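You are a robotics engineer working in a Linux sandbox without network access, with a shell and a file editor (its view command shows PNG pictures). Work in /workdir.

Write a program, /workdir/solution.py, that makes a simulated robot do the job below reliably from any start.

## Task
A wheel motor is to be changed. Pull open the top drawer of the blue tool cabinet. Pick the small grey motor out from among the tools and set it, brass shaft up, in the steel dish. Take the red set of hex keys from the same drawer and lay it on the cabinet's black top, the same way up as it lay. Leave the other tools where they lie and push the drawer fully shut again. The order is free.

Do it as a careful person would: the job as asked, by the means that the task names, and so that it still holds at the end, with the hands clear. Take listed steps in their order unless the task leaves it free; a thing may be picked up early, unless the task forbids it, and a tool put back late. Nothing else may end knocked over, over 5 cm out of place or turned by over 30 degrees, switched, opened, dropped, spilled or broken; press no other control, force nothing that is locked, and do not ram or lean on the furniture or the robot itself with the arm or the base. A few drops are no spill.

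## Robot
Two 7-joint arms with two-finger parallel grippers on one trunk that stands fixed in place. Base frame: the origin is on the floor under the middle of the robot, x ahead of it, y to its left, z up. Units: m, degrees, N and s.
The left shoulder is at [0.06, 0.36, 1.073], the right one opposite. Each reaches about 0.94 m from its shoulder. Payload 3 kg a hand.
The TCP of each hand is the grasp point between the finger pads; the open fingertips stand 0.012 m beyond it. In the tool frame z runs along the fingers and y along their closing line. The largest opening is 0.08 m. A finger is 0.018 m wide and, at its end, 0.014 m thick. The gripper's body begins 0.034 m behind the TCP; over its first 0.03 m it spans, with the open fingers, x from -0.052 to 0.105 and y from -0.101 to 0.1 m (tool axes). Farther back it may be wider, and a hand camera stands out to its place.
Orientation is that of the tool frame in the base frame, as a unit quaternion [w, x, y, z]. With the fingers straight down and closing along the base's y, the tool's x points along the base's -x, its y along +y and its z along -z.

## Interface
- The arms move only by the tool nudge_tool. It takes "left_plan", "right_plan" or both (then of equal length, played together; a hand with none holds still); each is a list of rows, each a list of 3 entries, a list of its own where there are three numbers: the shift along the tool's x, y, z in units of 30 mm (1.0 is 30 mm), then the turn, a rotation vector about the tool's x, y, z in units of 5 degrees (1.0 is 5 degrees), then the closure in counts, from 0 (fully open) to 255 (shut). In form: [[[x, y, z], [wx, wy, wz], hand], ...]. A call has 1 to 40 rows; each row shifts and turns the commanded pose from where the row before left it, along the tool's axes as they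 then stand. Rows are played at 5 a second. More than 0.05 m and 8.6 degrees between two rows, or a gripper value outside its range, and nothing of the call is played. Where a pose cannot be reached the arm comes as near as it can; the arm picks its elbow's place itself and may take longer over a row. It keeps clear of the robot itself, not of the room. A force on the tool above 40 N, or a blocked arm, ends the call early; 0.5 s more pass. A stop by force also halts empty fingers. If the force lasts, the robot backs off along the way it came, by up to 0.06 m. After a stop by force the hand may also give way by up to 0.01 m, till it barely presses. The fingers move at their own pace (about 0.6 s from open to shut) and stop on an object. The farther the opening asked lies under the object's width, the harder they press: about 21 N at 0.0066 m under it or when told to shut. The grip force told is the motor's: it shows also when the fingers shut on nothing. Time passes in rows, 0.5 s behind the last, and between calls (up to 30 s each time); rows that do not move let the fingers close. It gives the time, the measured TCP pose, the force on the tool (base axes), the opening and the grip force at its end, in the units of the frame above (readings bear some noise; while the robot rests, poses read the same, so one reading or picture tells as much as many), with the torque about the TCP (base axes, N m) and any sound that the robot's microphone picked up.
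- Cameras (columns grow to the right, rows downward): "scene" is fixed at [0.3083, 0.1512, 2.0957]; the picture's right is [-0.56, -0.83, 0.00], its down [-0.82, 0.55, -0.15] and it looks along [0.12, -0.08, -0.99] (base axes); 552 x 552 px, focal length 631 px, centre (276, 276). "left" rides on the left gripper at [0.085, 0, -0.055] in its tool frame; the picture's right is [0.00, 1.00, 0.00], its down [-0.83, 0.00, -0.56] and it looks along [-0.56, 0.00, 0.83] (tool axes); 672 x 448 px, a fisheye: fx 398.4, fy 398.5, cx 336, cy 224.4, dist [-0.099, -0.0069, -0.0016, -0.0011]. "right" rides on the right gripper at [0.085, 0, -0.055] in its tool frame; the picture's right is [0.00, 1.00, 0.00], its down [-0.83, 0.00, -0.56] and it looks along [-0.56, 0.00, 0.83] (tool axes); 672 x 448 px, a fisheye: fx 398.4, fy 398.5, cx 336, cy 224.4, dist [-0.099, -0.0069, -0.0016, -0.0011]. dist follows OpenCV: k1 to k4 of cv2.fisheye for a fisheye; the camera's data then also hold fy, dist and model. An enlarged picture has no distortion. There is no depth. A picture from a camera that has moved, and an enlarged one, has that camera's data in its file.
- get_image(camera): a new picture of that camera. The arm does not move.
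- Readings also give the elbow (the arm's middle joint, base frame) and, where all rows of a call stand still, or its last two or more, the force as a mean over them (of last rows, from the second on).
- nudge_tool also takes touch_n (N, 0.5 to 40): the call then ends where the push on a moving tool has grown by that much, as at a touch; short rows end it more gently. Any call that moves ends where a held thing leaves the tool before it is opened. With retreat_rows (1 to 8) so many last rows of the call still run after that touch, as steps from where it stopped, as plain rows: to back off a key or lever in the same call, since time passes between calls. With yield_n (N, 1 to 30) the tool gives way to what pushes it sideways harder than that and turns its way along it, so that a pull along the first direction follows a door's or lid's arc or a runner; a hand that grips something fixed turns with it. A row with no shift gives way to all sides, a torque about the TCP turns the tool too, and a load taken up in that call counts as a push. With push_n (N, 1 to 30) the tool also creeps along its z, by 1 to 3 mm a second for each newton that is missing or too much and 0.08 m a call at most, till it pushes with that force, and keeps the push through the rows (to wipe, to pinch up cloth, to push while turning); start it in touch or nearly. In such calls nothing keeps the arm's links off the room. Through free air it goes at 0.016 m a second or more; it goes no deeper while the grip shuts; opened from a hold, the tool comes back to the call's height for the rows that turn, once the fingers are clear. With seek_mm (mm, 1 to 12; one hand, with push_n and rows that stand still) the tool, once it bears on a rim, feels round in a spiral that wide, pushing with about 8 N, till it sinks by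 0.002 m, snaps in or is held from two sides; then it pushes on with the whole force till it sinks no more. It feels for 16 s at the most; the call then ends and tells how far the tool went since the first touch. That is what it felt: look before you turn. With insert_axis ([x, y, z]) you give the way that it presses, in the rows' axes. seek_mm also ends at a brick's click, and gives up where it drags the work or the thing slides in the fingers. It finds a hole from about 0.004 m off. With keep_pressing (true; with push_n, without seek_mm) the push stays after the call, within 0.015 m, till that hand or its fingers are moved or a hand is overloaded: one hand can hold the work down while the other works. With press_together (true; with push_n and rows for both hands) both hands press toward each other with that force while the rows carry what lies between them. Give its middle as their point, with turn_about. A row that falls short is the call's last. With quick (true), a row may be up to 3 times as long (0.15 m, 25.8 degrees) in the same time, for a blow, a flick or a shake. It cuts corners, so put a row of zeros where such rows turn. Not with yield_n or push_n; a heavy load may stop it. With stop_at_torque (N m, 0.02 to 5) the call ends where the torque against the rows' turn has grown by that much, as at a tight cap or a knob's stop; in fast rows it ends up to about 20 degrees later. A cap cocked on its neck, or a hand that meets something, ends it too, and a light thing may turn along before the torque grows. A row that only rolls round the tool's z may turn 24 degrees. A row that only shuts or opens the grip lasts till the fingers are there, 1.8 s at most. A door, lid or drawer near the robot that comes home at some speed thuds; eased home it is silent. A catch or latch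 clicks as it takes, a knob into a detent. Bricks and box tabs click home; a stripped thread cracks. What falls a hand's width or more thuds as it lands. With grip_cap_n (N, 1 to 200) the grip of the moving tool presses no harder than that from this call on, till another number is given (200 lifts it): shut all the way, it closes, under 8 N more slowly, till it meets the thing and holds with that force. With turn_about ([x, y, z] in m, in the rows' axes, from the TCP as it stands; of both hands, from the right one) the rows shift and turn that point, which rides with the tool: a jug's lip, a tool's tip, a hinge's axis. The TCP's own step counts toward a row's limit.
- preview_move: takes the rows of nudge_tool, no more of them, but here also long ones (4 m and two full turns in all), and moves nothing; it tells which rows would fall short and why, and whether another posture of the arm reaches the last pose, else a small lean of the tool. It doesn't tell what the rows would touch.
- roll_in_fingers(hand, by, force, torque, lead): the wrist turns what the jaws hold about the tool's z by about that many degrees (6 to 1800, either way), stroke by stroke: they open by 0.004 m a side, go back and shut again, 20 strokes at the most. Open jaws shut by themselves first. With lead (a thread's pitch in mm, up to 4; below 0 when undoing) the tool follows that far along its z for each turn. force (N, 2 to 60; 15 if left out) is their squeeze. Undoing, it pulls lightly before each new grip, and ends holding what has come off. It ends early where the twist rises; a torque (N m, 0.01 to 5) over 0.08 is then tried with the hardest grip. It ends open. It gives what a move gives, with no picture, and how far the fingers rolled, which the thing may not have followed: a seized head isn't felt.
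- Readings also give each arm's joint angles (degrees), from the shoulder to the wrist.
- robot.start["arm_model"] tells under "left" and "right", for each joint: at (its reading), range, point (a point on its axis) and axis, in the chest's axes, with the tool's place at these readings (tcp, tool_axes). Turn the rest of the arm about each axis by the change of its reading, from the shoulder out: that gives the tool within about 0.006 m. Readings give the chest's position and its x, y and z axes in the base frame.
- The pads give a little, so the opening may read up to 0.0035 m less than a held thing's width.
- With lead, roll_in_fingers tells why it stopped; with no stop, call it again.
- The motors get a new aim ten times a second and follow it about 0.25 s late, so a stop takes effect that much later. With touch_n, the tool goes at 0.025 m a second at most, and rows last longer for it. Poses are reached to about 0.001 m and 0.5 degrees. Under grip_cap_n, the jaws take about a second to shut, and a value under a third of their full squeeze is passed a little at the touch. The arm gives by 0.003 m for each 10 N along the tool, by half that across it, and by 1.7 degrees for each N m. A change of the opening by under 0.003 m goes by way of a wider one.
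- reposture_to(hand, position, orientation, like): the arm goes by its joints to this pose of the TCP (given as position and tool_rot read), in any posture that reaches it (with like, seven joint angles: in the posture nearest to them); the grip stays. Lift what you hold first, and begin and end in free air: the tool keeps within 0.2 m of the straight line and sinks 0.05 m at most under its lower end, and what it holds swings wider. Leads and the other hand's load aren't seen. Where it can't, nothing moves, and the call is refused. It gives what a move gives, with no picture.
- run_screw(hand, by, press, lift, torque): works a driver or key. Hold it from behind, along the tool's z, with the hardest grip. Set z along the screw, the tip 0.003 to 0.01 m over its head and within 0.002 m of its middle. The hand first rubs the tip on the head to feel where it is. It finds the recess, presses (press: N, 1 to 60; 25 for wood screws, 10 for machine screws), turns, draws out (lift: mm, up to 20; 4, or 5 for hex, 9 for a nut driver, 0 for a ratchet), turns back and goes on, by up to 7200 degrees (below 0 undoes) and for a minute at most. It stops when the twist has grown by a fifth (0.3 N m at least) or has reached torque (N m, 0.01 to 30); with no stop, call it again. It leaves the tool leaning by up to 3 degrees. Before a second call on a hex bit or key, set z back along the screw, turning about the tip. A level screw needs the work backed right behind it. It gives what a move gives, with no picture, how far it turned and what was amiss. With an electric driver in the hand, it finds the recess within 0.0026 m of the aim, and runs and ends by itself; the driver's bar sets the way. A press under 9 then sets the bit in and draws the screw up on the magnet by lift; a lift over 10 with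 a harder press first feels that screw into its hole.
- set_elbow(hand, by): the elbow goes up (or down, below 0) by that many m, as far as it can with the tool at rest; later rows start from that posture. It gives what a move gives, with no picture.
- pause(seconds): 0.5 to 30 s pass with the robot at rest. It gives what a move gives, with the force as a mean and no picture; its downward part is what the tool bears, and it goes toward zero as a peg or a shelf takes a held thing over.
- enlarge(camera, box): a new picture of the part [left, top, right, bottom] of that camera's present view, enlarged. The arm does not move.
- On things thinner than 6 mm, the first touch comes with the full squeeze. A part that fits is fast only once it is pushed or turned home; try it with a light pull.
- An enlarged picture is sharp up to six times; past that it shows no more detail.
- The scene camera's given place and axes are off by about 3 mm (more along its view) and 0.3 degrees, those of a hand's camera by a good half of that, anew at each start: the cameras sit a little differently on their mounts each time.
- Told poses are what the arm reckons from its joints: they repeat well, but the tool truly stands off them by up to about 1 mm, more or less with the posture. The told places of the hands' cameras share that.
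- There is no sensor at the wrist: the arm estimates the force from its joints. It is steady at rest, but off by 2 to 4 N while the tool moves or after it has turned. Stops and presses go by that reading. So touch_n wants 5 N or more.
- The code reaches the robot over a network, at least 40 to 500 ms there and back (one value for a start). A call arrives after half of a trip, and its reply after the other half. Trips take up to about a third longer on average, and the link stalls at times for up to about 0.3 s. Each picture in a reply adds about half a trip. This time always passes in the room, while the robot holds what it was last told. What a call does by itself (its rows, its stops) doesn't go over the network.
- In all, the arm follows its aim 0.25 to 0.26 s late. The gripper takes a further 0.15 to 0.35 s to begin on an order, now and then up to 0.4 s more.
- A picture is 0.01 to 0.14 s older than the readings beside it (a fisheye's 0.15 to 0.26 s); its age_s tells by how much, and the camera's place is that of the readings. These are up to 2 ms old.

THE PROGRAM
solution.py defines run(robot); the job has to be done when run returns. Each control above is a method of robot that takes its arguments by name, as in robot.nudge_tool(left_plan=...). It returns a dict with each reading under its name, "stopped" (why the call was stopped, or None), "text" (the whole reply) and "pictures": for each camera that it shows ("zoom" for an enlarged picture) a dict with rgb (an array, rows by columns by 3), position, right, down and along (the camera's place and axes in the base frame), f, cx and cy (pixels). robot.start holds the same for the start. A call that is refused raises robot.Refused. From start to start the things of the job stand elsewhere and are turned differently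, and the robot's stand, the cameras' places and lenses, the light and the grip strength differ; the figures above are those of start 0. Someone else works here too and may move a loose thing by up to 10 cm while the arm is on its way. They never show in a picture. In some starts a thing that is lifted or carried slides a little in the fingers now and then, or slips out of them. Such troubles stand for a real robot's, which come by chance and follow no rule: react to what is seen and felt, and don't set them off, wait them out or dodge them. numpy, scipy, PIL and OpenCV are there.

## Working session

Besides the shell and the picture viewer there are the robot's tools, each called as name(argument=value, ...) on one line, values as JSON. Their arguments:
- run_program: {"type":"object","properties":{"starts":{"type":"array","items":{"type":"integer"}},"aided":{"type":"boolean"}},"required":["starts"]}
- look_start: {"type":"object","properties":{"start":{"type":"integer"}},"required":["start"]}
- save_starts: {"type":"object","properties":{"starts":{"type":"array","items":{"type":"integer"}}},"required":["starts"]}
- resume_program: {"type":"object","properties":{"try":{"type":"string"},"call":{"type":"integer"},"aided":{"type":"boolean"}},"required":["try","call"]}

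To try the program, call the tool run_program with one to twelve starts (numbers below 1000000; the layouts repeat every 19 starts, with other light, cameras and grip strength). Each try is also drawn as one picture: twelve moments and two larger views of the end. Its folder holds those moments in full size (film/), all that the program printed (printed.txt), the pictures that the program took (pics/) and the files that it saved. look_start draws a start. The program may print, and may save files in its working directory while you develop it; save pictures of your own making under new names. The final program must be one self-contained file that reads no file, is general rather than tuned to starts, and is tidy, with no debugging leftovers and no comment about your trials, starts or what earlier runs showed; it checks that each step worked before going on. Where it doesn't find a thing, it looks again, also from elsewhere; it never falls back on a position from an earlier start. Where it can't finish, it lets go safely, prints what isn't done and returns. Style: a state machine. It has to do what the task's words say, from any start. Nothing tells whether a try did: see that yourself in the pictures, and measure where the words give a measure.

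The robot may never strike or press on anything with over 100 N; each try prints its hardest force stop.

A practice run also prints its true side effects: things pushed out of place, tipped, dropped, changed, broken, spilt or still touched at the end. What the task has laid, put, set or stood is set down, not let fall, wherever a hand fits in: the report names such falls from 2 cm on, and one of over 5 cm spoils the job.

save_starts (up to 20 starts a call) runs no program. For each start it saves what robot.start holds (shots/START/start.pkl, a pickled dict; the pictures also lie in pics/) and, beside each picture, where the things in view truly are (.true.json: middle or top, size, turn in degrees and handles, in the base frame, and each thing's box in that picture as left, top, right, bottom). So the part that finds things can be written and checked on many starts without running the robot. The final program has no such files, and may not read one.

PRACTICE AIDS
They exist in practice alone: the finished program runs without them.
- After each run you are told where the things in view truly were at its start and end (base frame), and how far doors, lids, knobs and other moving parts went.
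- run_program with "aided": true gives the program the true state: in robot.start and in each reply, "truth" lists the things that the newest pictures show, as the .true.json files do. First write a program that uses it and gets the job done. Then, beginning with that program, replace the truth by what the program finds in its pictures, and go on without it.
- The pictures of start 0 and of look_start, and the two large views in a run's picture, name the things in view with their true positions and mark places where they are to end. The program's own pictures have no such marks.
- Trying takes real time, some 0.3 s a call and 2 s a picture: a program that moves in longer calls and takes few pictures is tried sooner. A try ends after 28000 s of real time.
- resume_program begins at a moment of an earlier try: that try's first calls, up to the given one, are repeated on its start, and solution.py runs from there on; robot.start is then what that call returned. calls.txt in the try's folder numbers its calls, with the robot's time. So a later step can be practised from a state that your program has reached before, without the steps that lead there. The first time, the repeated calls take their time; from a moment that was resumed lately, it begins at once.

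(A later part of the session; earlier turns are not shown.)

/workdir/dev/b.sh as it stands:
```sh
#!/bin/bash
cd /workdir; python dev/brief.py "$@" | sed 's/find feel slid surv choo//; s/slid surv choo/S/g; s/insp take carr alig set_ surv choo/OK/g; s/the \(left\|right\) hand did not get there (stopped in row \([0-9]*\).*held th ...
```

```bash
cd /workdir && wc -l src/*.py && cat dev/build.sh && cat dev/c.sh && ls runs | tail -5
```

```text
  144 src/a_head.py
  114 src/b_shapes.py
  242 src/c_vision.py
  147 src/d_cabinet.py
  136 src/e_scene.py
  162 src/f_arm.py
  284 src/g_plan.py
  402 src/h_job.py
 1631 total
#!/bin/bash
cd /workdir; cat src/*.py > dev/sol.py
if [ "$1" = dbg ]; then cat dev/sol.py dev/tail.py > solution.py; elif [ "$1" = clean ]; then cp dev/sol.py solution.py; fi
#!/bin/bash
/workdir/dev/b.sh "$1" | sed 's/FROM \[[^]]*\]//g; s/TRUE //g; s/!! #[0-9]* //g; s/rows before the end//g; s/CARRY: the [a-z ]* is not in the hand//g; s/reco surv choo/R/g; s/insp take carr/itc/g; s/TUMBLE: //g; s/hex key set/keys/g; s/shut surv choo fini/END/; s/  */ /g; s/NOTE[^)]*)/NOTE/g' | cut -c1-${2:-900}
033_start23
033_start26
033_start29
033_start37
033_start54
```

```bash
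cd /workdir && cat src/a_head.py src/b_*.py
```

```text
"""Fetch the spare wheel motor and the hex key set from the tool cabinet.

The job is a state machine (class Job, at the end of the file). Things are found
by fitting painted shape models to the hand cameras' pictures; grasps and
set-downs are chosen against a height map of what stands around them.

Lengths are in metres and angles in degrees. Poses are 4 x 4 matrices in the base frame.
"""
from collections import Counter
from contextlib import suppress
from copy import copy
from dataclasses import dataclass, replace
from enum import Enum, auto
from itertools import product

import cv2
import numpy as np
from scipy.optimize import least_squares
from scipy.spatial.transform import Rotation

# The cabinet's own frame has its origin on the floor under the middle of the shut
# handle's front face; u runs into the cabinet and v to the left.
MAT_U, MAT_V, MAT_Z = (0.041, 0.480), 0.328, 0.960      # the black top
CASE_U, CASE_V, RIM_Z = (0.032, 0.492), 0.340, 0.968    # the blue rim round it
PANEL_U, PANEL_Z = (0.034, 0.053), 0.931                # the drawer's blue front
LIP_Z, LIP_HEIGHT = 0.9165, 0.025                       # the handle's turned-down lip
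TRAY_U, TRAY_V, TRAY_Z = 0.056, 0.300, 0.852            # inside of the drawer
WALL_Z = 0.911                                          # top of the drawer's walls
PULL = 0.362                                            # a little short of the runners' end
LEAST_PULL = 0.240                                      # while parts are taken out
ROOMY_U = -0.100                                        # up to here the hand may turn in the drawer
DISH_RADIUS, DISH_FLOOR_Z, DISH_RIM_Z = 0.059, 0.971, 0.994
TOOLS_Z, ODDMENTS_Z, BINDER_Z = 0.894, 0.994, 1.290     # heights allowed for other things
CARRY_Z = 1.016                                         # underside of a part carried over the top
CLEAR_Z = 1.055                                         # a hand here clears all but the binder
HIGH_Z = 1.150                                          # and here it may turn any way

FULL_OPENING = 0.080
FINGERTIP = 0.012
GIVE = 0.0035                                           # of the hand, after it has felt a touch
HANDLE_LANE_Y = 0.12                                    # the right wrist passes the trunk here
CAMERA = np.array([0.085, 0.0, -0.055])                 # in the tool frame
UP = np.array([0.0, 0.0, 1.0])
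FINGERS_DOWN = np.diag([-1.0, 1.0, -1.0])


class Trouble(Exception):
    """A step cannot be carried out."""


# ---------------------------------------------------------------- geometry

def turn(axis, degrees):
    return Rotation.from_euler(axis, degrees, degrees=True).as_matrix()


def turn_by(vector):
    return Rotation.from_rotvec(vector, degrees=True).as_matrix()


def unit(vector):
    return np.asarray(vector, float) / np.linalg.norm(vector)


def swing(start, end):
    """Rotation vector of the shortest turn from one direction to another."""
    axis = np.cross(start, end)
    size = np.linalg.norm(axis)
    angle = np.degrees(np.arctan2(size, np.dot(start, end)))
    return angle * (axis / size if size > 1e-9 else np.array([1.0, 0.0, 0.0]))


def pose(position, rotation=np.eye(3)):
    """One pose, or a stack of them."""
    position, rotation = np.asarray(position, float), np.asarray(rotation, float)
    out = np.zeros(np.broadcast_shapes(position.shape[:-1], rotation.shape[:-2]) + (4, 4))
    out[..., :3, :3], out[..., :3, 3], out[..., 3, 3] = rotation, position, 1.0
    return out


def carry(frame, points):
    """Points given in a frame (or in each of a stack of frames), in that frame's parent."""
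    return np.asarray(points, float) @ np.swapaxes(frame[..., :3, :3], -1, -2) + (
        frame[..., None, :3, 3] if frame.ndim > 2 else frame[:3, 3])


def shifted(frame, offset):
    return pose(frame[..., :3, 3] + offset, frame[..., :3, :3])


def at_height(frame, z):
    out = frame.copy()
    out[..., 2, 3] = z
    return out


def gap(first, second):
    """Distance and angle between poses."""
    cosine = ((first[..., :3, :3] * second[..., :3, :3]).sum((-1, -2)) - 1) / 2
    return (np.linalg.norm(first[..., :3, 3] - second[..., :3, 3], axis=-1),
            np.degrees(np.arccos(np.clip(cosine, -1, 1))))


def near(first, second, distance, angle):
    apart, turned = gap(first, second)
    return (apart <= distance) & (turned <= angle)


def tilt(frame):
    return np.degrees(np.arccos(np.clip(frame[2, 2], -1, 1)))


def hand_rotation(yaw, lean):
    """Fingers down and tipped ahead by `lean`, with the camera behind them."""
    return turn("z", yaw) @ turn("y", -lean) @ FINGERS_DOWN


def wrapped(degrees):
    return (degrees + 180) % 360 - 180


def bearing(vector):
    return np.degrees(np.arctan2(vector[..., 1], vector[..., 0]))


def box(*values):
    return np.array(list(product(*values)), float)


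def skin(xs, ys, zs, step):
    """Points spread over the faces of a box."""
    grid = box(*(np.linspace(a, b, int(np.ceil((b - a) / step)) + 1) for a, b in (xs, ys, zs)))
    return grid[((grid == grid.min(0)) | (grid == grid.max(0))).any(1)]


def drum(radius, zs, x=0.0, y=0.0, sides=14):
    angles = np.linspace(0, 2 * np.pi, sides, endpoint=False)
    return np.array([(x + radius * np.cos(a), y + radius * np.sin(a), z) for a in angles for z in zs])


def ramp(value, low, high):
    return np.clip((value - low) / (high - low), 0.0, 1.0)


# ---------------------------------------------------------------- shapes

@dataclass(eq=False)
class Shape:
    """A thing as painted convex pieces, in its own frame with z up."""
    name: str
    pieces: list            # (paint, corners); the first paint is the one searched for
    rests: list             # its own direction that points up, for each way it can lie
    grips: tuple = ()       # (its axis to close the fingers along, width, point to hold), best first

    def __post_init__(self):
        self.corners = np.vstack([corners for _, corners in self.pieces])
        self.radius = np.linalg.norm(self.corners, axis=1).max()
        self.lows = np.array([corners.min(0) for _, corners in self.pieces])
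        self.highs = np.array([corners.max(0) for _, corners in self.pieces])
        ends = np.cumsum([len(corners) for _, corners in self.pieces])
        self.spans = [(paint, slice(end - len(corners), end)) for (paint, corners), end in zip(self.pieces, ends)]

    def far_to_near(self, eye):
        """Paint and corner numbers of the pieces, in the order to draw them for an eye."""
        parted = self.highs[:, None] <= self.lows[None] + 1e-6
        level = (self.highs[:, None] + self.lows[None]) / 2
        side = parted * np.sign(eye - level)
        behind = (side - side.transpose(1, 0, 2))
        covered = (behind > 0).any(2) & ~(behind < 0).any(2)
        depth = np.zeros(len(self.pieces))
        for _ in self.pieces:
            depth = (covered * (depth + 1)).max(1)
        return [self.spans[index] for index in np.argsort(-depth, kind="stable")]

    def resting(self, rest, x, y, yaw, support):
        """Its pose when it lies that way up on a level surface."""
        up = unit(rest)
        return pose([x, y, support - (self.corners @ up).min()], turn("z", yaw) @ turn_by(swing(up, UP)))

    def regrasps(self, start, end):
        """How often it must be taken and set down to turn it from one way up to another."""
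        angle = np.linalg.norm(swing(start, end))
        about_a_grip = any(abs(start[axis]) + abs(end[axis]) < 0.2 for axis, _, _ in self.grips)
        return 0 if angle < 15 else 1 if angle < 100 and about_a_grip else 2


MOTOR = Shape(
    "motor",
    [("green", np.vstack([box((-0.0228, 0.0228), (-0.023, 0.023), (0.005, 0.007)),
                          box((-0.021, 0.021), (-0.025, 0.025), (0.005, 0.007))])),
     ("dark", drum(0.022, (-0.013, 0.005), y=0.003)),
     ("white", box((-0.009, 0.009), (-0.023, -0.0165), (0.007, 0.013))),
     ("dark", drum(0.008, (0.007, 0.012), y=0.003)),
     ("yellow", drum(0.004, (0.012, 0.024), y=0.003, sides=8))],
    rests=[(0, 0, 1), (1, 0, 0.05), (-1, 0, 0.05), (0, -1, 0), (0, 1, 0.33),
           (0.67, 0, -0.74), (-0.67, 0, -0.74), (0, -0.69, -0.73), (0, 0.45, -0.89)],
    grips=((0, 0.0455, (0, 0.003, 0)), (1, 0.050, (0, 0, 0)),
           (2, 0.037, (0, 0.003, 0.0055)), (0, 0.008, (0, 0.003, 0.022))))

KEYS = Shape(
    "hex key set",
    [("red", box((-0.0525, 0.0525), (0.0125, 0.018), (-0.014, 0.014))),
     ("red", box((-0.0525, 0.0525), (-0.018, -0.0125), (-0.014, 0.014))),
     ("red", box((-0.026, 0.026), (-0.0125, 0.0125), (-0.014, -0.005))),
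     ("green", box((-0.048, 0.009), (0.006, 0.0105), (0.005, 0.010))),
     ("white", box((-0.048, 0.017), (0.001, 0.006), (0.005, 0.010))),
     ("blue", box((-0.048, 0.025), (-0.0047, 0.001), (0.005, 0.010))),
     ("yellow", box((-0.048, 0.034), (-0.0125, -0.0047), (0.004, 0.011)))],
    rests=[(0, 0, 1), (0, 1, 0), (0, -1, 0), (0, 0, -1), (1, 0, 0), (-1, 0, 0)],
    grips=((1, 0.036, (0, 0, 0)), (2, 0.028, (0, 0, 0))))

TAPE = Shape(
    "tape measure",
    [("blue", drum(0.0255, (0.0145, 0.018), x=-0.002)[:, [0, 2, 1]]),
     ("blue", drum(0.0255, (-0.018, -0.0145), x=-0.002)[:, [0, 2, 1]]),
     ("dark", box((-0.012, 0.010), (0.018, 0.020), (-0.022, 0.022))),
     ("dark", box((-0.020, 0.016), (-0.0185, -0.018), (-0.012, 0.012))),
     ("dark", np.vstack([drum(0.0335, (-0.0145, 0.0145), x=-0.002)[:, [0, 2, 1]],
                         box((-0.035, 0.035), (-0.0145, 0.0145), (-0.0335,))])),
     ("blue", np.array([(x, y, z) for y in (-0.0075, 0.0075)
                        for x, z in ((0.012, 0.031), (0.016, 0.035), (0.029, 0.022), (0.026, 0.019))]))],
    rests=[(0, 0, 1)])

PLIERS = Shape(
    "pliers",
    [("red", np.vstack([box((x,), (side * (y - 0.0035), side * (y + 0.0035)), (-0.006, 0.006)) for x, y in ends]))
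     for side in (-1, 1) for ends in (((-0.050, 0.020), (0.016, 0.020)), ((0.016, 0.020), (0.048, 0.0145)))]
    + [("steel", box((0.066, 0.110), (-0.009, 0.009), (-0.004, 0.004)))],
    rests=[(0, 0, 1)])

DISH = Shape("dish", [("steel", drum(DISH_RADIUS, (MAT_Z - DISH_RIM_Z, 0.0), sides=24))], rests=[(0, 0, 1)])

# The gripper in the tool frame, without its fingers.
HAND = np.vstack([
    skin((-0.020, 0.020), (-0.102, 0.102), (-0.064, -0.034), 0.0105),   # body, lower part
    skin((-0.024, 0.024), (-0.102, 0.102), (-0.105, -0.080), 0.026),    # body, upper part
    skin((-0.053, -0.030), (-0.017, 0.017), (-0.081, -0.045), 0.012),   # housing on its back
    skin((0.076, 0.109), (-0.013, 0.013), (-0.083, -0.049), 0.012),     # camera
    box((0.035, 0.055), (-0.006, 0.006), (-0.072,)),                    # camera bracket
    box((-0.07, -0.04), (-0.08, -0.05), (-0.10,)),                      # grip on the wrist
    drum(0.047, (-0.11, -0.15, -0.22, -0.29))])                         # wrist


def finger_boxes(opening):
    """Tip and root of each finger, as x, y and z ranges in the tool frame."""
    for side in (-1, 1):
        for half, inner, outer, zs in ((0.009, 0.0, 0.0155, (-0.007, FINGERTIP)),
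                                       (0.010, 0.006, 0.021, (-0.016, -0.008)),
                                       (0.011, 0.012, 0.027, (-0.034, -0.018))):
            yield (-half, half), sorted(side * (opening / 2 + y) for y in (inner, outer)), zs


def finger_points(opening, width):
    """Points on the open fingers, and on the way that their tips go to close on a thing."""
    swept = box((-0.009, 0.009), np.outer((-0.5, 0.5), (width, (width + opening) / 2)).ravel(), (FINGERTIP,))
    return np.vstack([swept, *(skin(*ranges, 0.011) for ranges in finger_boxes(opening))])
```

```bash
cd /workdir && cat src/f_arm.py src/g_plan.py
```

```text
# ---------------------------------------------------------------- the arms

BRISK, STEADY, GENTLE, CREEP = 0.040, 0.028, 0.006, 0.0025  # m a row
STRETCHED = 33                                              # the elbow's least bend


class Arm:
    """One arm: its kinematics, its readings and its moves."""

    def __init__(self, robot, readings, side):
        self.robot, self.readings, self.side = robot, readings, side
        model = readings["arm_model"][side]
        chest = pose(readings["chest position"], np.transpose(readings["chest axes"]))
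        self.model_joints = np.array(model["at"])
        self.model_tool = chest @ pose(model["tcp"], np.transpose(model["tool_axes"]))
        self.pivots = carry(chest, model["point"])
        self.axes = np.array([chest[:3, :3] @ unit(axis) for axis in model["axis"]])
        self.middle, self.half_range = np.mean(model["range"], 1), np.ptp(model["range"], axis=1) / 2
        self.shoulder = self.pivots[1]
        self.outward = np.sign(self.shoulder[1])
        self.gains = colour_gains(readings["pictures"][side])
        self.aim, self.closure = self.pose, 0   # as last commanded

    @property
    def pose(self):
        w, x, y, z = self.readings[f"{self.side}_tool_rot"]
        return pose(self.readings[f"{self.side}_position"], Rotation.from_quat([x, y, z, w]).as_matrix())

    @property
    def joints(self):
        return np.array(self.readings[f"{self.side}_joint angles"])

    @property
    def opening(self):
        return self.readings[f"{self.side}_opening"]

    def forward(self, joints):
        """Tool poses, joint pivots and joint axes for a stack of postures."""
        frame, pivots, axes = pose(np.zeros((len(joints), 3))), [], []
        for pivot, axis, angles in zip(self.pivots, self.axes, (joints - self.model_joints).T):
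            pivots.append(carry(frame, [pivot])[:, 0])
            axes.append(frame[:, :3, :3] @ axis)
            spin = turn_by(angles[:, None] * axis)
            frame = frame @ pose(pivot - spin @ pivot, spin)
        return frame @ self.model_tool, np.stack(pivots, 1), np.stack(axes, 1)

    def solve(self, goals):
        """Elbow-up postures for a stack of poses, and the strain of each (infinite if out of reach)."""
        joints = np.tile([0.0, 10.0, 0.0, 100.0, 0.0, 70.0, 0.0], (len(goals), 1))
        joints[:, 0] = bearing(goals[:, :3, 3] - self.shoulder) * self.axes[0, 2]
        freedom = np.array([1, 1, 0.1, 1, 1, 1, 1])
        for attempt in range(16):
            tool, pivots, axes = self.forward(joints)
            twist = Rotation.from_matrix(goals[:, :3, :3] @ tool[:, :3, :3].transpose(0, 2, 1)).as_rotvec()
            if attempt == 0:
                joints[:, 6] += np.degrees((twist * axes[:, 6]).sum(1))
                continue
            error = np.hstack([goals[:, :3, 3] - tool[:, :3, 3], 0.3 * twist])
            effect = np.dstack([np.cross(axes, tool[:, None, :3, 3] - pivots), 0.3 * axes]) * freedom[:, None]
            damped = effect.transpose(0, 2, 1) @ effect + 1e-4 * np.eye(6)
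            change = np.degrees((effect @ np.linalg.solve(damped, error[..., None]))[..., 0]) * freedom
            joints += change * 20 / np.maximum(abs(change).max(1, keepdims=True), 20)
        joints = self.middle + wrapped(joints - self.middle)
        margin = (self.half_range - abs(joints - self.middle)).min(1)
        elbow, forearm, wrist = joints[:, 3], abs(joints[:, 4]), joints[:, 5]
        strain = ramp(margin, 35, 8) + 1.5 * ramp(elbow, 55, STRETCHED) + ramp(forearm, 40, 80) + ramp(wrist, 30, 10)
        reached = (np.linalg.norm(error, axis=1) < 0.001) & (margin > 8) & (elbow > STRETCHED) & (wrist > 5)
        return joints, np.where(reached, strain, np.inf)

    def path(self, start, goal, step, at_least=1):
        """Poses along a straight line, turning the way round that suits the last joint."""
        change = goal[:3, :3] @ start[:3, :3].T
        lean = swing(change.T @ UP, UP)
        yaw = bearing((change @ turn_by(-lean))[:, 0])
        if max(start[2, 2], goal[2, 2]) < -0.5 and abs(yaw) > 20:
            before, after = self.solve(np.array([start, goal]))[0]
            by_joints = (after - before)[[0, 6]] @ np.sign(self.axes[[0, 6], 2])
            yaw = by_joints + wrapped(yaw - by_joints)
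        shift = goal[:3, 3] - start[:3, 3]
        angle_step = min(8.0, 300 * step)
        rows = max(np.linalg.norm(shift) / step, np.hypot(yaw, np.linalg.norm(lean)) / angle_step, at_least)
        count = int(np.ceil(rows - 0.05))
        return [pose(start[:3, 3] + share * shift, turn("z", share * yaw) @ turn_by(share * lean) @ start[:3, :3])
                for share in np.arange(1, count + 1) / count]

    def follow(self, goals, step, **options):
        """Go through these poses in straight lines; tell why that was stopped, or None."""
        poses = [self.aim]
        for goal in goals:
            poses += self.path(poses[-1], goal, step)
        changes = np.linalg.inv(poses[:-1]) @ poses[1:]
        spins = Rotation.from_matrix(changes[:, :3, :3]).as_rotvec(degrees=True)
        rows = [[(change[:3, 3] / 0.03).tolist(), (spin / 5).tolist(), self.closure]
                for change, spin in zip(changes, spins)]
        for batch in np.array_split(range(len(rows)), (len(rows) + 39) // 40):
            self.readings.update(self.robot.nudge_tool(**{f"{self.side}_plan": [rows[n] for n in batch]}, **options))
            if self.readings["stopped"]:
                self.aim = self.pose
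                return self.readings["stopped"]
        self.aim = poses[-1]
        return None

    def rest(self):
        """Let the arm and the fingers come to a standstill."""
        self.readings.update(self.robot.pause(seconds=0.5))
        self.aim = self.pose

    def move(self, *goals, step=BRISK):
        """Go through free air."""
        stopped = self.follow(goals, step)
        if not stopped and not near(self.pose, goals[-1], 0.008, 4):
            self.rest()
            self.untwist(tolerance=8)
            stopped = self.follow(self.detour(goals[-1]), step)
        if stopped or not near(self.pose, goals[-1], 0.008, 4):
            self.rest()
            raise Trouble(f"the {self.side} hand did not get there ({stopped or 'out of reach'})")

    def detour(self, goal):
        """Poses for a second try; a stretched arm first turns its hand nearer to the shoulder."""
        if self.joints[3] > STRETCHED:
            return [goal]
        over = at_height(goal, max(goal[2, 3], self.aim[2, 3], CLEAR_Z))
        nearer = at_height(shifted(self.aim, 0.12 * self.inward(self.aim[:3, 3])), over[2, 3])
        return [at_height(self.aim, over[2, 3]), nearer, pose(nearer[:3, 3], goal[:3, :3]), over, goal]

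    def inward(self, point):
        """The level direction from a point toward the shoulder."""
        return unit((self.shoulder - point) * [1, 1, 0])

    def feel(self, goal, force=6.0, step=CREEP):
        """Go toward a pose until something is touched; tell whether it was."""
        return bool(self.follow([goal], step, touch_n=force))

    def grip(self, opening):
        self.closure = int(round(255 * (1 - min(opening / FULL_OPENING, 1.0))))
        self.follow([self.aim], CREEP)

    def untwist(self, tolerance=25):
        """Bring the elbow back up if it has wandered, provided the hand is high in the air."""
        joints, strain = (result[0] for result in self.solve(self.aim[None]))
        if self.aim[2, 3] > HIGH_Z - 0.02 and np.isfinite(strain) and abs(joints - self.joints).max() > tolerance:
            x, y, z, w = Rotation.from_matrix(self.aim[:3, :3]).as_quat().tolist()
            with suppress(self.robot.Refused):
                self.readings.update(self.robot.reposture_to(
                    hand=self.side, position=self.aim[:3, 3].tolist(), orientation=[w, x, y, z], like=joints.tolist()))
            self.rest()

    def within_reach(self, goal):
        """That pose, drawn toward the shoulder as far as comfort asks."""
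        draws = np.arange(0, 0.2, 0.02)
        goals = shifted(goal, np.outer(draws, self.inward(goal[:3, 3])))
        return goals[np.argmin(self.solve(goals)[1] + 10 * draws)]

    def look(self, *held):
        """A picture from this hand's camera, less what its fingers and their load hide."""
        self.rest()
        picture = self.robot.get_image(camera=self.side)["pictures"][self.side]
        fingers = [box(*ranges) for ranges in finger_boxes(self.opening)]
        return View(picture, self.gains, [carry(self.pose, body) for body in (*fingers, *held)])


# ---------------------------------------------------------------- choosing grasps and places

DETOUR = 6.0  # cost of setting a part down on the way, to take it again


@dataclass
class Grasp:
    """A way to take a part."""
    arm: Arm
    tool: np.ndarray
    cost: float
    hold: np.ndarray    # the part's pose in the tool frame
    width: float        # of the part between the fingers
    opening: float      # of the fingers to get round it


@dataclass
class Place:
    """A way to set a held part down."""
    tool: np.ndarray
    hover: np.ndarray   # the tool over it, at carrying height
    cost: float
    final: bool = True  # whether the part is then where it should be


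@dataclass
class Drag:
    """A way to draw a part along where it lies, with the shut fingers pressing on it."""
    arm: Arm
    tool: np.ndarray    # where the fingers touch it
    stroke: np.ndarray
    cost: float


def crowding(relief, tools, points, floor=0.0):
    """Cost of tool poses for how near these points come to things above a floor.

    It is infinite where they run into anything tall; low things may be brushed at a price."""
    costs, split = [], max(floor + 0.015, TOOLS_Z)
    for first in range(0, len(tools), 250):
        placed = carry(tools[first:first + 250], points)
        tall, low = relief.clearance(placed, split), relief.clearance(placed, floor + 0.002, split)
        costs.append(np.where(tall > 0.002, 4 * ramp(tall, 0.010, 0.002) ** 2, np.inf) + 8 * ramp(low, 0.006, -0.010))
    return np.concatenate(costs)


def repeat_cost(tools, failed):
    """Cost of tool poses for being like those that have been tried in vain."""
    return sum(3.0 * near(tools, tool, 0.02, 25) for tool in failed)


def grasp_poses(part, frame, axis, width, point, side, skew, pitch):
    """Variants of one way to take the part, with their costs."""
    offsets, rises, rolls = box((-1, -0.5, 0, 0.5, 1), (0.004, 0.008, 0.012, 0.015), (-8, -4, 0, 4, 8)).T
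    closing = side * frame[:3, axis]
    across = unit(np.cross(UP, closing))
    level = turn("z", skew) @ np.column_stack([across, closing, np.cross(across, closing)])
    spread = carry(frame, part.corners) - carry(frame, point)
    play, lift = 0.6 * (np.ptp(spread @ across) / 2 - 0.014), max(spread[:, 2].max() - 0.035, 0.0)
    tools = pose(carry(frame, point) + np.outer(offsets * play, across) + np.outer(lift + rises, UP),
                 level @ turn("x", rolls[:, None]) @ turn("y", pitch))
    costs = 0.8 * offsets ** 2 + 1.2 * ramp(rises, 0.004, 0.015) ** 2 + 0.2 * abs(rolls)
    costs += (pitch / 35) ** 2 + 0.13 * abs(skew)
    return tools[rises <= width], costs[rises <= width]


def grasps(arms, part, frame, relief, skews, pitches, failed):
    """The best variant of each way to take the part, for each arm that can."""
    floor = carry(frame, part.corners)[:, 2].min()
    low, high = part.corners.min(0) - 0.004, part.corners.max(0) + 0.004
    slack = 0.008 if floor > RIM_Z else 0.015  # there is little room in the dish
    ways = []
    for (rank, (axis, width, point)), side, skew, pitch in product(enumerate(part.grips), (1, -1), skews, pitches):
        if abs(frame[2, axis]) > 0.4:
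            continue
        opening = min((width + 0.018 * abs(np.sin(np.radians(skew)))) / np.cos(np.radians(skew)) + slack, FULL_OPENING)
        fingers = finger_points(opening, width)
        tools, costs = grasp_poses(part, frame, axis, width, point, side, skew, pitch)
        hand = carry(np.linalg.inv(frame) @ tools, HAND)
        costs += 0.5 * rank ** 2 + crowding(relief, tools, HAND) + crowding(relief, tools, fingers, floor)
        costs += repeat_cost(tools, failed)
        costs[((hand > low) & (hand < high)).all(2).any(1)] = np.inf
        costs[carry(tools, np.vstack([fingers, HAND]))[..., 2].min(1) < floor + 0.003] = np.inf
        best = np.argmin(costs)
        if np.isfinite(costs[best]):
            ways.append((tools[best], costs[best], squared(tools[best], frame, axis), width, opening))
    for arm in arms if ways else ():
        tools = np.array([way[0] for way in ways])
        strains = np.maximum(arm.solve(tools)[1], arm.solve(at_height(tools, CLEAR_Z))[1])
        for (tool, cost, *rest), strain in zip(ways, strains):
            if np.isfinite(strain):
                yield Grasp(arm, tool, cost + strain + gap(tool, arm.pose)[1] / 400, *rest)


def squared(tool, frame, axis):
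    """The part's pose in the tool frame once the fingers have turned that axis of it into line."""
    hold = np.linalg.inv(tool) @ frame
    closing = hold[:3, axis] * np.sign(hold[1, axis])
    return pose(hold[:3, 3], turn_by(swing(closing, [0.0, 1.0, 0.0])) @ hold[:3, :3])


def free_spot(arm, scene, relief):
    """A place on the front half of the top, with room all round it and in easy reach; and its cost."""
    spots = replace(scene.top, us=(0.10, 0.22)).grid(MAT_Z, 0.01).reshape(-1, 3)
    room = np.min([relief.clearance(spots[:, None], RIM_Z, limit=0.12), scene.top.inset(spots) + 0.03,
                   relief.clearance(spots[:, None], CLEAR_Z, limit=0.2) - 0.04], 0)
    costs = 25 * (0.12 - room) + ramp(np.linalg.norm(spots - arm.shoulder, axis=1), 0.65, 0.85)
    return spots[np.argmin(costs)], costs.min()


def set_down_at(spots, up, grasp, part, like, scene, relief):
    """The best way to rest a held part that way up on one of these spots (the first is preferred), or None."""
    arm = grasp.arm
    yaws = range(0, 360, 15)
    frames = np.array([part.resting(up, spot[0], spot[1], yaw, scene.top.support(spot))
                       for spot in spots for yaw in yaws])
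    tools = frames @ np.linalg.inv(grasp.hold)
    if carry(tools[0], np.vstack([finger_points(grasp.opening, grasp.width), HAND]))[:, 2].min() < MAT_Z + 0.002:
        return None
    costs = np.repeat(np.arange(len(spots)), len(yaws)) + gap(tools, like)[1] / 150
    costs += np.maximum(arm.solve(tools)[1], arm.solve(shifted(tools, 0.08 * UP))[1])
    costs += 6 * ramp(180 - tilt(tools[0]), 45, 90)
    if part is KEYS:  # fallen along the cabinet's edge, it would leave the hand no room
        costs += ramp(abs(tools[:, :3, 1] @ scene.cabinet[:3, 0]), 0.4, 0.9)
    usable = np.isfinite(costs)
    if not usable.any():
        return None
    tools, costs = tools[usable], costs[usable] + crowding(relief, tools[usable], HAND)
    costs += 3 * ramp(relief.clearance(carry(tools, HAND), CLEAR_Z), 0.035, 0.005)
    best = np.argmin(costs)
    rise = CARRY_Z - carry(tools[best] @ grasp.hold, part.corners)[:, 2].min()
    return Place(tools[best], shifted(tools[best], rise * UP), costs[best]) if np.isfinite(costs[best]) else None


def ways_to_right(part, now, wanted):
    """Ways up in which to set a tipped part down next, with their costs. Left leaning, it settles by itself."""
    back, needed = unit(swing(wanted, now)), part.regrasps(now, wanted)
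    for lean in (0, 15, 30):
        yield turn_by(lean * back) @ wanted, (lean / 18) ** 2
    for rest in part.rests:
        if needed > part.regrasps(rest, wanted) == part.regrasps(now, rest) == 1:
            yield rest, DETOUR
    yield now, needed * DETOUR + 3


def choose_place(grasp, part, like, scene, relief):
    """Where to set a held part down: at its goal, or else on the top for another grasp; None if nowhere."""
    now, tipped = scene.way_up(part), scene.is_tipped(part)
    if part is MOTOR and DISH in scene.poses and not tipped:
        middle = scene.poses[DISH][:3, 3]
        nearer = middle + 0.01 * grasp.arm.inward(middle)
        place = set_down_at([middle, nearer], now, grasp, part, like, scene, relief)
        if place is not None:
            return place
    spot, spot_cost = free_spot(grasp.arm, scene, relief)
    final, places = part is KEYS and not tipped, []
    for up, cost in ways_to_right(part, now, scene.ways_up[part]) if tipped else [(now, 0.0)]:
        place = set_down_at([spot], up, grasp, part, like, scene, relief)
        if place is not None:
            places.append(replace(place, cost=place.cost + spot_cost + cost + DETOUR * (not final), final=final))
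    return min(places, key=lambda one: one.cost, default=None)


def choose_grasp(arms, part, scene, failed):
    """The grasp that is cheapest together with its set-down, or None."""
    relief, tipped = scene.relief(without=part), scene.is_tipped(part)
    pitches = range(-60, 61, 10) if tipped or failed else range(-40, 41, 10)
    best, least = None, np.inf
    for skews in ((0,), (-10, 10), (-20, 20), (-30, 30)):
        if least < 1.0 + 0.13 * skews[-1] + 3 * DETOUR * tipped:
            break
        found = grasps(arms, part, scene.poses[part], relief, skews, pitches, failed)
        for grasp in sorted(found, key=lambda one: one.cost):
            if grasp.cost >= least:
                break
            place = choose_place(grasp, part, grasp.tool, scene, relief)
            if place is not None and grasp.cost + place.cost < least:
                best, least = grasp, grasp.cost + place.cost
    return best


def presses(part, frame):
    """Tool poses with the shut fingertips on top of the part, and their costs."""
    corners = carry(frame, part.corners)
    top = corners[corners[:, 2] > corners[:, 2].max() - 0.002]
    outermost = top[np.unique((top @ drum(1.0, (0.0,), sides=8).T).argmax(0))]
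    contacts = np.vstack([top.mean(0), 0.3 * top.mean(0) + 0.7 * outermost])
    yaws, leans = box(range(0, 360, 15), range(-45, 46, 15)).T
    rotations = np.array([hand_rotation(yaw, lean) for yaw, lean in zip(yaws, leans)])
    tips = FINGERTIP * rotations[:, :, 2] + 0.009 * np.sign(leans)[:, None] * rotations[:, :, 0]
    costs = (np.arange(len(contacts)) > 0)[:, None] + (leans / 35) ** 2
    return pose(contacts[:, None] - tips, rotations).reshape(-1, 4, 4), costs.ravel()


def drags(arms, part, scene, failed):
    """The best way of each arm to draw a hemmed-in part to each place near by where it can be taken."""
    frame, relief = scene.poses[part], scene.relief(without=part)
    body = skin(*zip(part.corners.min(0), part.corners.max(0)), 0.012)
    floor = carry(frame, part.corners)[:, 2].min()
    hand = np.vstack([finger_points(0.0, 0.0), HAND])
    tools, costs = presses(part, frame)
    costs += DETOUR + crowding(relief, tools, hand) + repeat_cost(tools, failed)
    tools, costs = tools[np.isfinite(costs)], costs[np.isfinite(costs)]
    if not len(tools):
        return
    strains = {arm: arm.solve(tools)[1] for arm in arms}
    for stroke in np.vstack([drum(length, (0.0,), sides=16) for length in (0.045, 0.09)]):
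        steps = np.linspace(0.0, stroke, 4)
        room = relief.clearance(carry(shifted(frame, steps), body), floor + 0.002, floor + 0.09)
        if room[1:].min() < min(room[0], 0.006) - 0.002:
            continue
        after = min((one.cost for one in grasps(arms, part, shifted(frame, stroke), relief, (0,), (-30, 0, 30), [])),
                    default=np.inf)
        on_the_way = np.max([crowding(relief, shifted(tools, step), hand) for step in steps[1:]], 0)
        for arm in arms:
            totals = costs + strains[arm] + on_the_way + after + 10 * np.linalg.norm(stroke)
            if np.isfinite(totals).any():
                yield Drag(arm, tools[np.argmin(totals)], stroke, totals.min())


def route(arm, start, goal, scene, relief):
    """Poses for carrying a part to the top, such that it can be taken up again wherever it may fall.

    It goes low and between the other tools, and is turned before it crosses the cabinet's edge."""
    (u0, _, z0), (_, v1, _) = scene.local([start[:3, 3], goal[:3, 3]])
    turned, beyond = (-0.11, 0.07) if z0 < MAT_Z else (0.10, 0.10)

    def way(lane, u):
        bends = carry(scene.cabinet, box((min(u, turned), turned, beyond), (lane,), (0.0,)))
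        corners = np.vstack([start[:2, 3], bends[:, :2], goal[:2, 3]])
        return corners, np.append(0, np.cumsum(np.linalg.norm(np.diff(corners, axis=0), axis=1)))

    def along(corners, lengths, marks, z):
        return np.column_stack([*(np.interp(marks, lengths, values) for values in corners.T), np.full(len(marks), z)])

    def risk(corners, lengths):
        track = along(corners, lengths, np.arange(0, lengths[-1] + 0.005, 0.01), TRAY_Z + 0.01)[:, None]
        tools, tall = (ramp(relief.clearance(track, z, PANEL_Z, 0.1), 0.09, 0.0) for z in (TRAY_Z, TOOLS_Z))
        return (1 + 2 * tools + 4 * tall + 20 * ramp(relief.clearance(track, CLEAR_Z, limit=0.2), 0.15, 0.1)).sum()

    lanes = np.arange(-TRAY_V + 0.04, TRAY_V - 0.03, 0.02)
    for u in (turned, beyond):
        easy = arm.solve(pose(carry(scene.cabinet, box((u,), lanes, (CLEAR_Z,))), goal[:3, :3]))[1] < 1.2
        lanes = np.append(lanes[easy], v1)
    corners, lengths = min((way(lane, u0 + ahead) for lane, ahead in product(lanes, (-0.04, 0.0, 0.04, 0.08))),
                           key=lambda one: risk(*one))
    turns = arm.path(start, pose(start[:3, 3], goal[:3, :3]), STEADY, at_least=int(lengths[2] / STEADY) + 2)
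    marks = [*np.linspace(0, lengths[2], len(turns) + 1), min(lengths[2] + 0.06, lengths[3]), lengths[3]]
    spots = along(corners, lengths, marks, goal[2, 3])
    spots[:, 2] -= 0.04 * ramp(scene.local(spots)[:, 0], -0.05, ROOMY_U)
    return [*pose(spots, np.array([start, *turns, goal, goal])[:, :3, :3]), goal]


def way_round(arm, goal, scene, relief):
    """Poses that lead to a goal, drawing back to turn the hand where it lacks room or reach."""
    def room(poses):
        return relief.clearance(carry(np.array(poses), HAND), HIGH_Z).min()

    wanted, stretched = min(room([arm.aim, goal]), 0.02) - 0.002, []
    for back, aside in [(0.0, 0.0), *product((0.04, 0.08, 0.12, 0.16), (0.0, -1.0, 1.0))]:
        offset = scene.cabinet[:3, :3] @ [-back, aside * back, 0.0]
        stops = [arm.aim, shifted(arm.aim, offset), shifted(goal, offset), goal] if back else [arm.aim, goal]
        poses = np.vstack([arm.path(start, end, 0.015) for start, end in zip(stops, stops[1:])])
        if room(poses) >= wanted:
            if np.isfinite(arm.solve(poses)[1]).all():
                return stops[1:]
            stretched.append(stops[1:])
    if not stretched:
        raise Trouble("something tall is in the way")
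    return stretched[0]


def choose_viewpoint(arm, target, like, relief):
    """A pose from which the hand's camera sees a point from near by, as steeply as it can."""
    yaws, slants = box(range(0, 360, 15), (0, 20, 40, 50)).T
    rotations = np.array([hand_rotation(yaw, slant - 22) for yaw, slant in zip(yaws, slants)])
    tools = pose(target - rotations @ (CAMERA + turn("y", -22) @ UP * 0.25), rotations)
    costs = slants / 15 + gap(tools, like)[1] / 100 + arm.solve(tools)[1]
    costs[relief.clearance(carry(tools, HAND)) < 0.04] = np.inf
    if not np.isfinite(costs).any():
        raise Trouble("no viewpoint is within reach")
    return tools[np.argmin(costs)]
```

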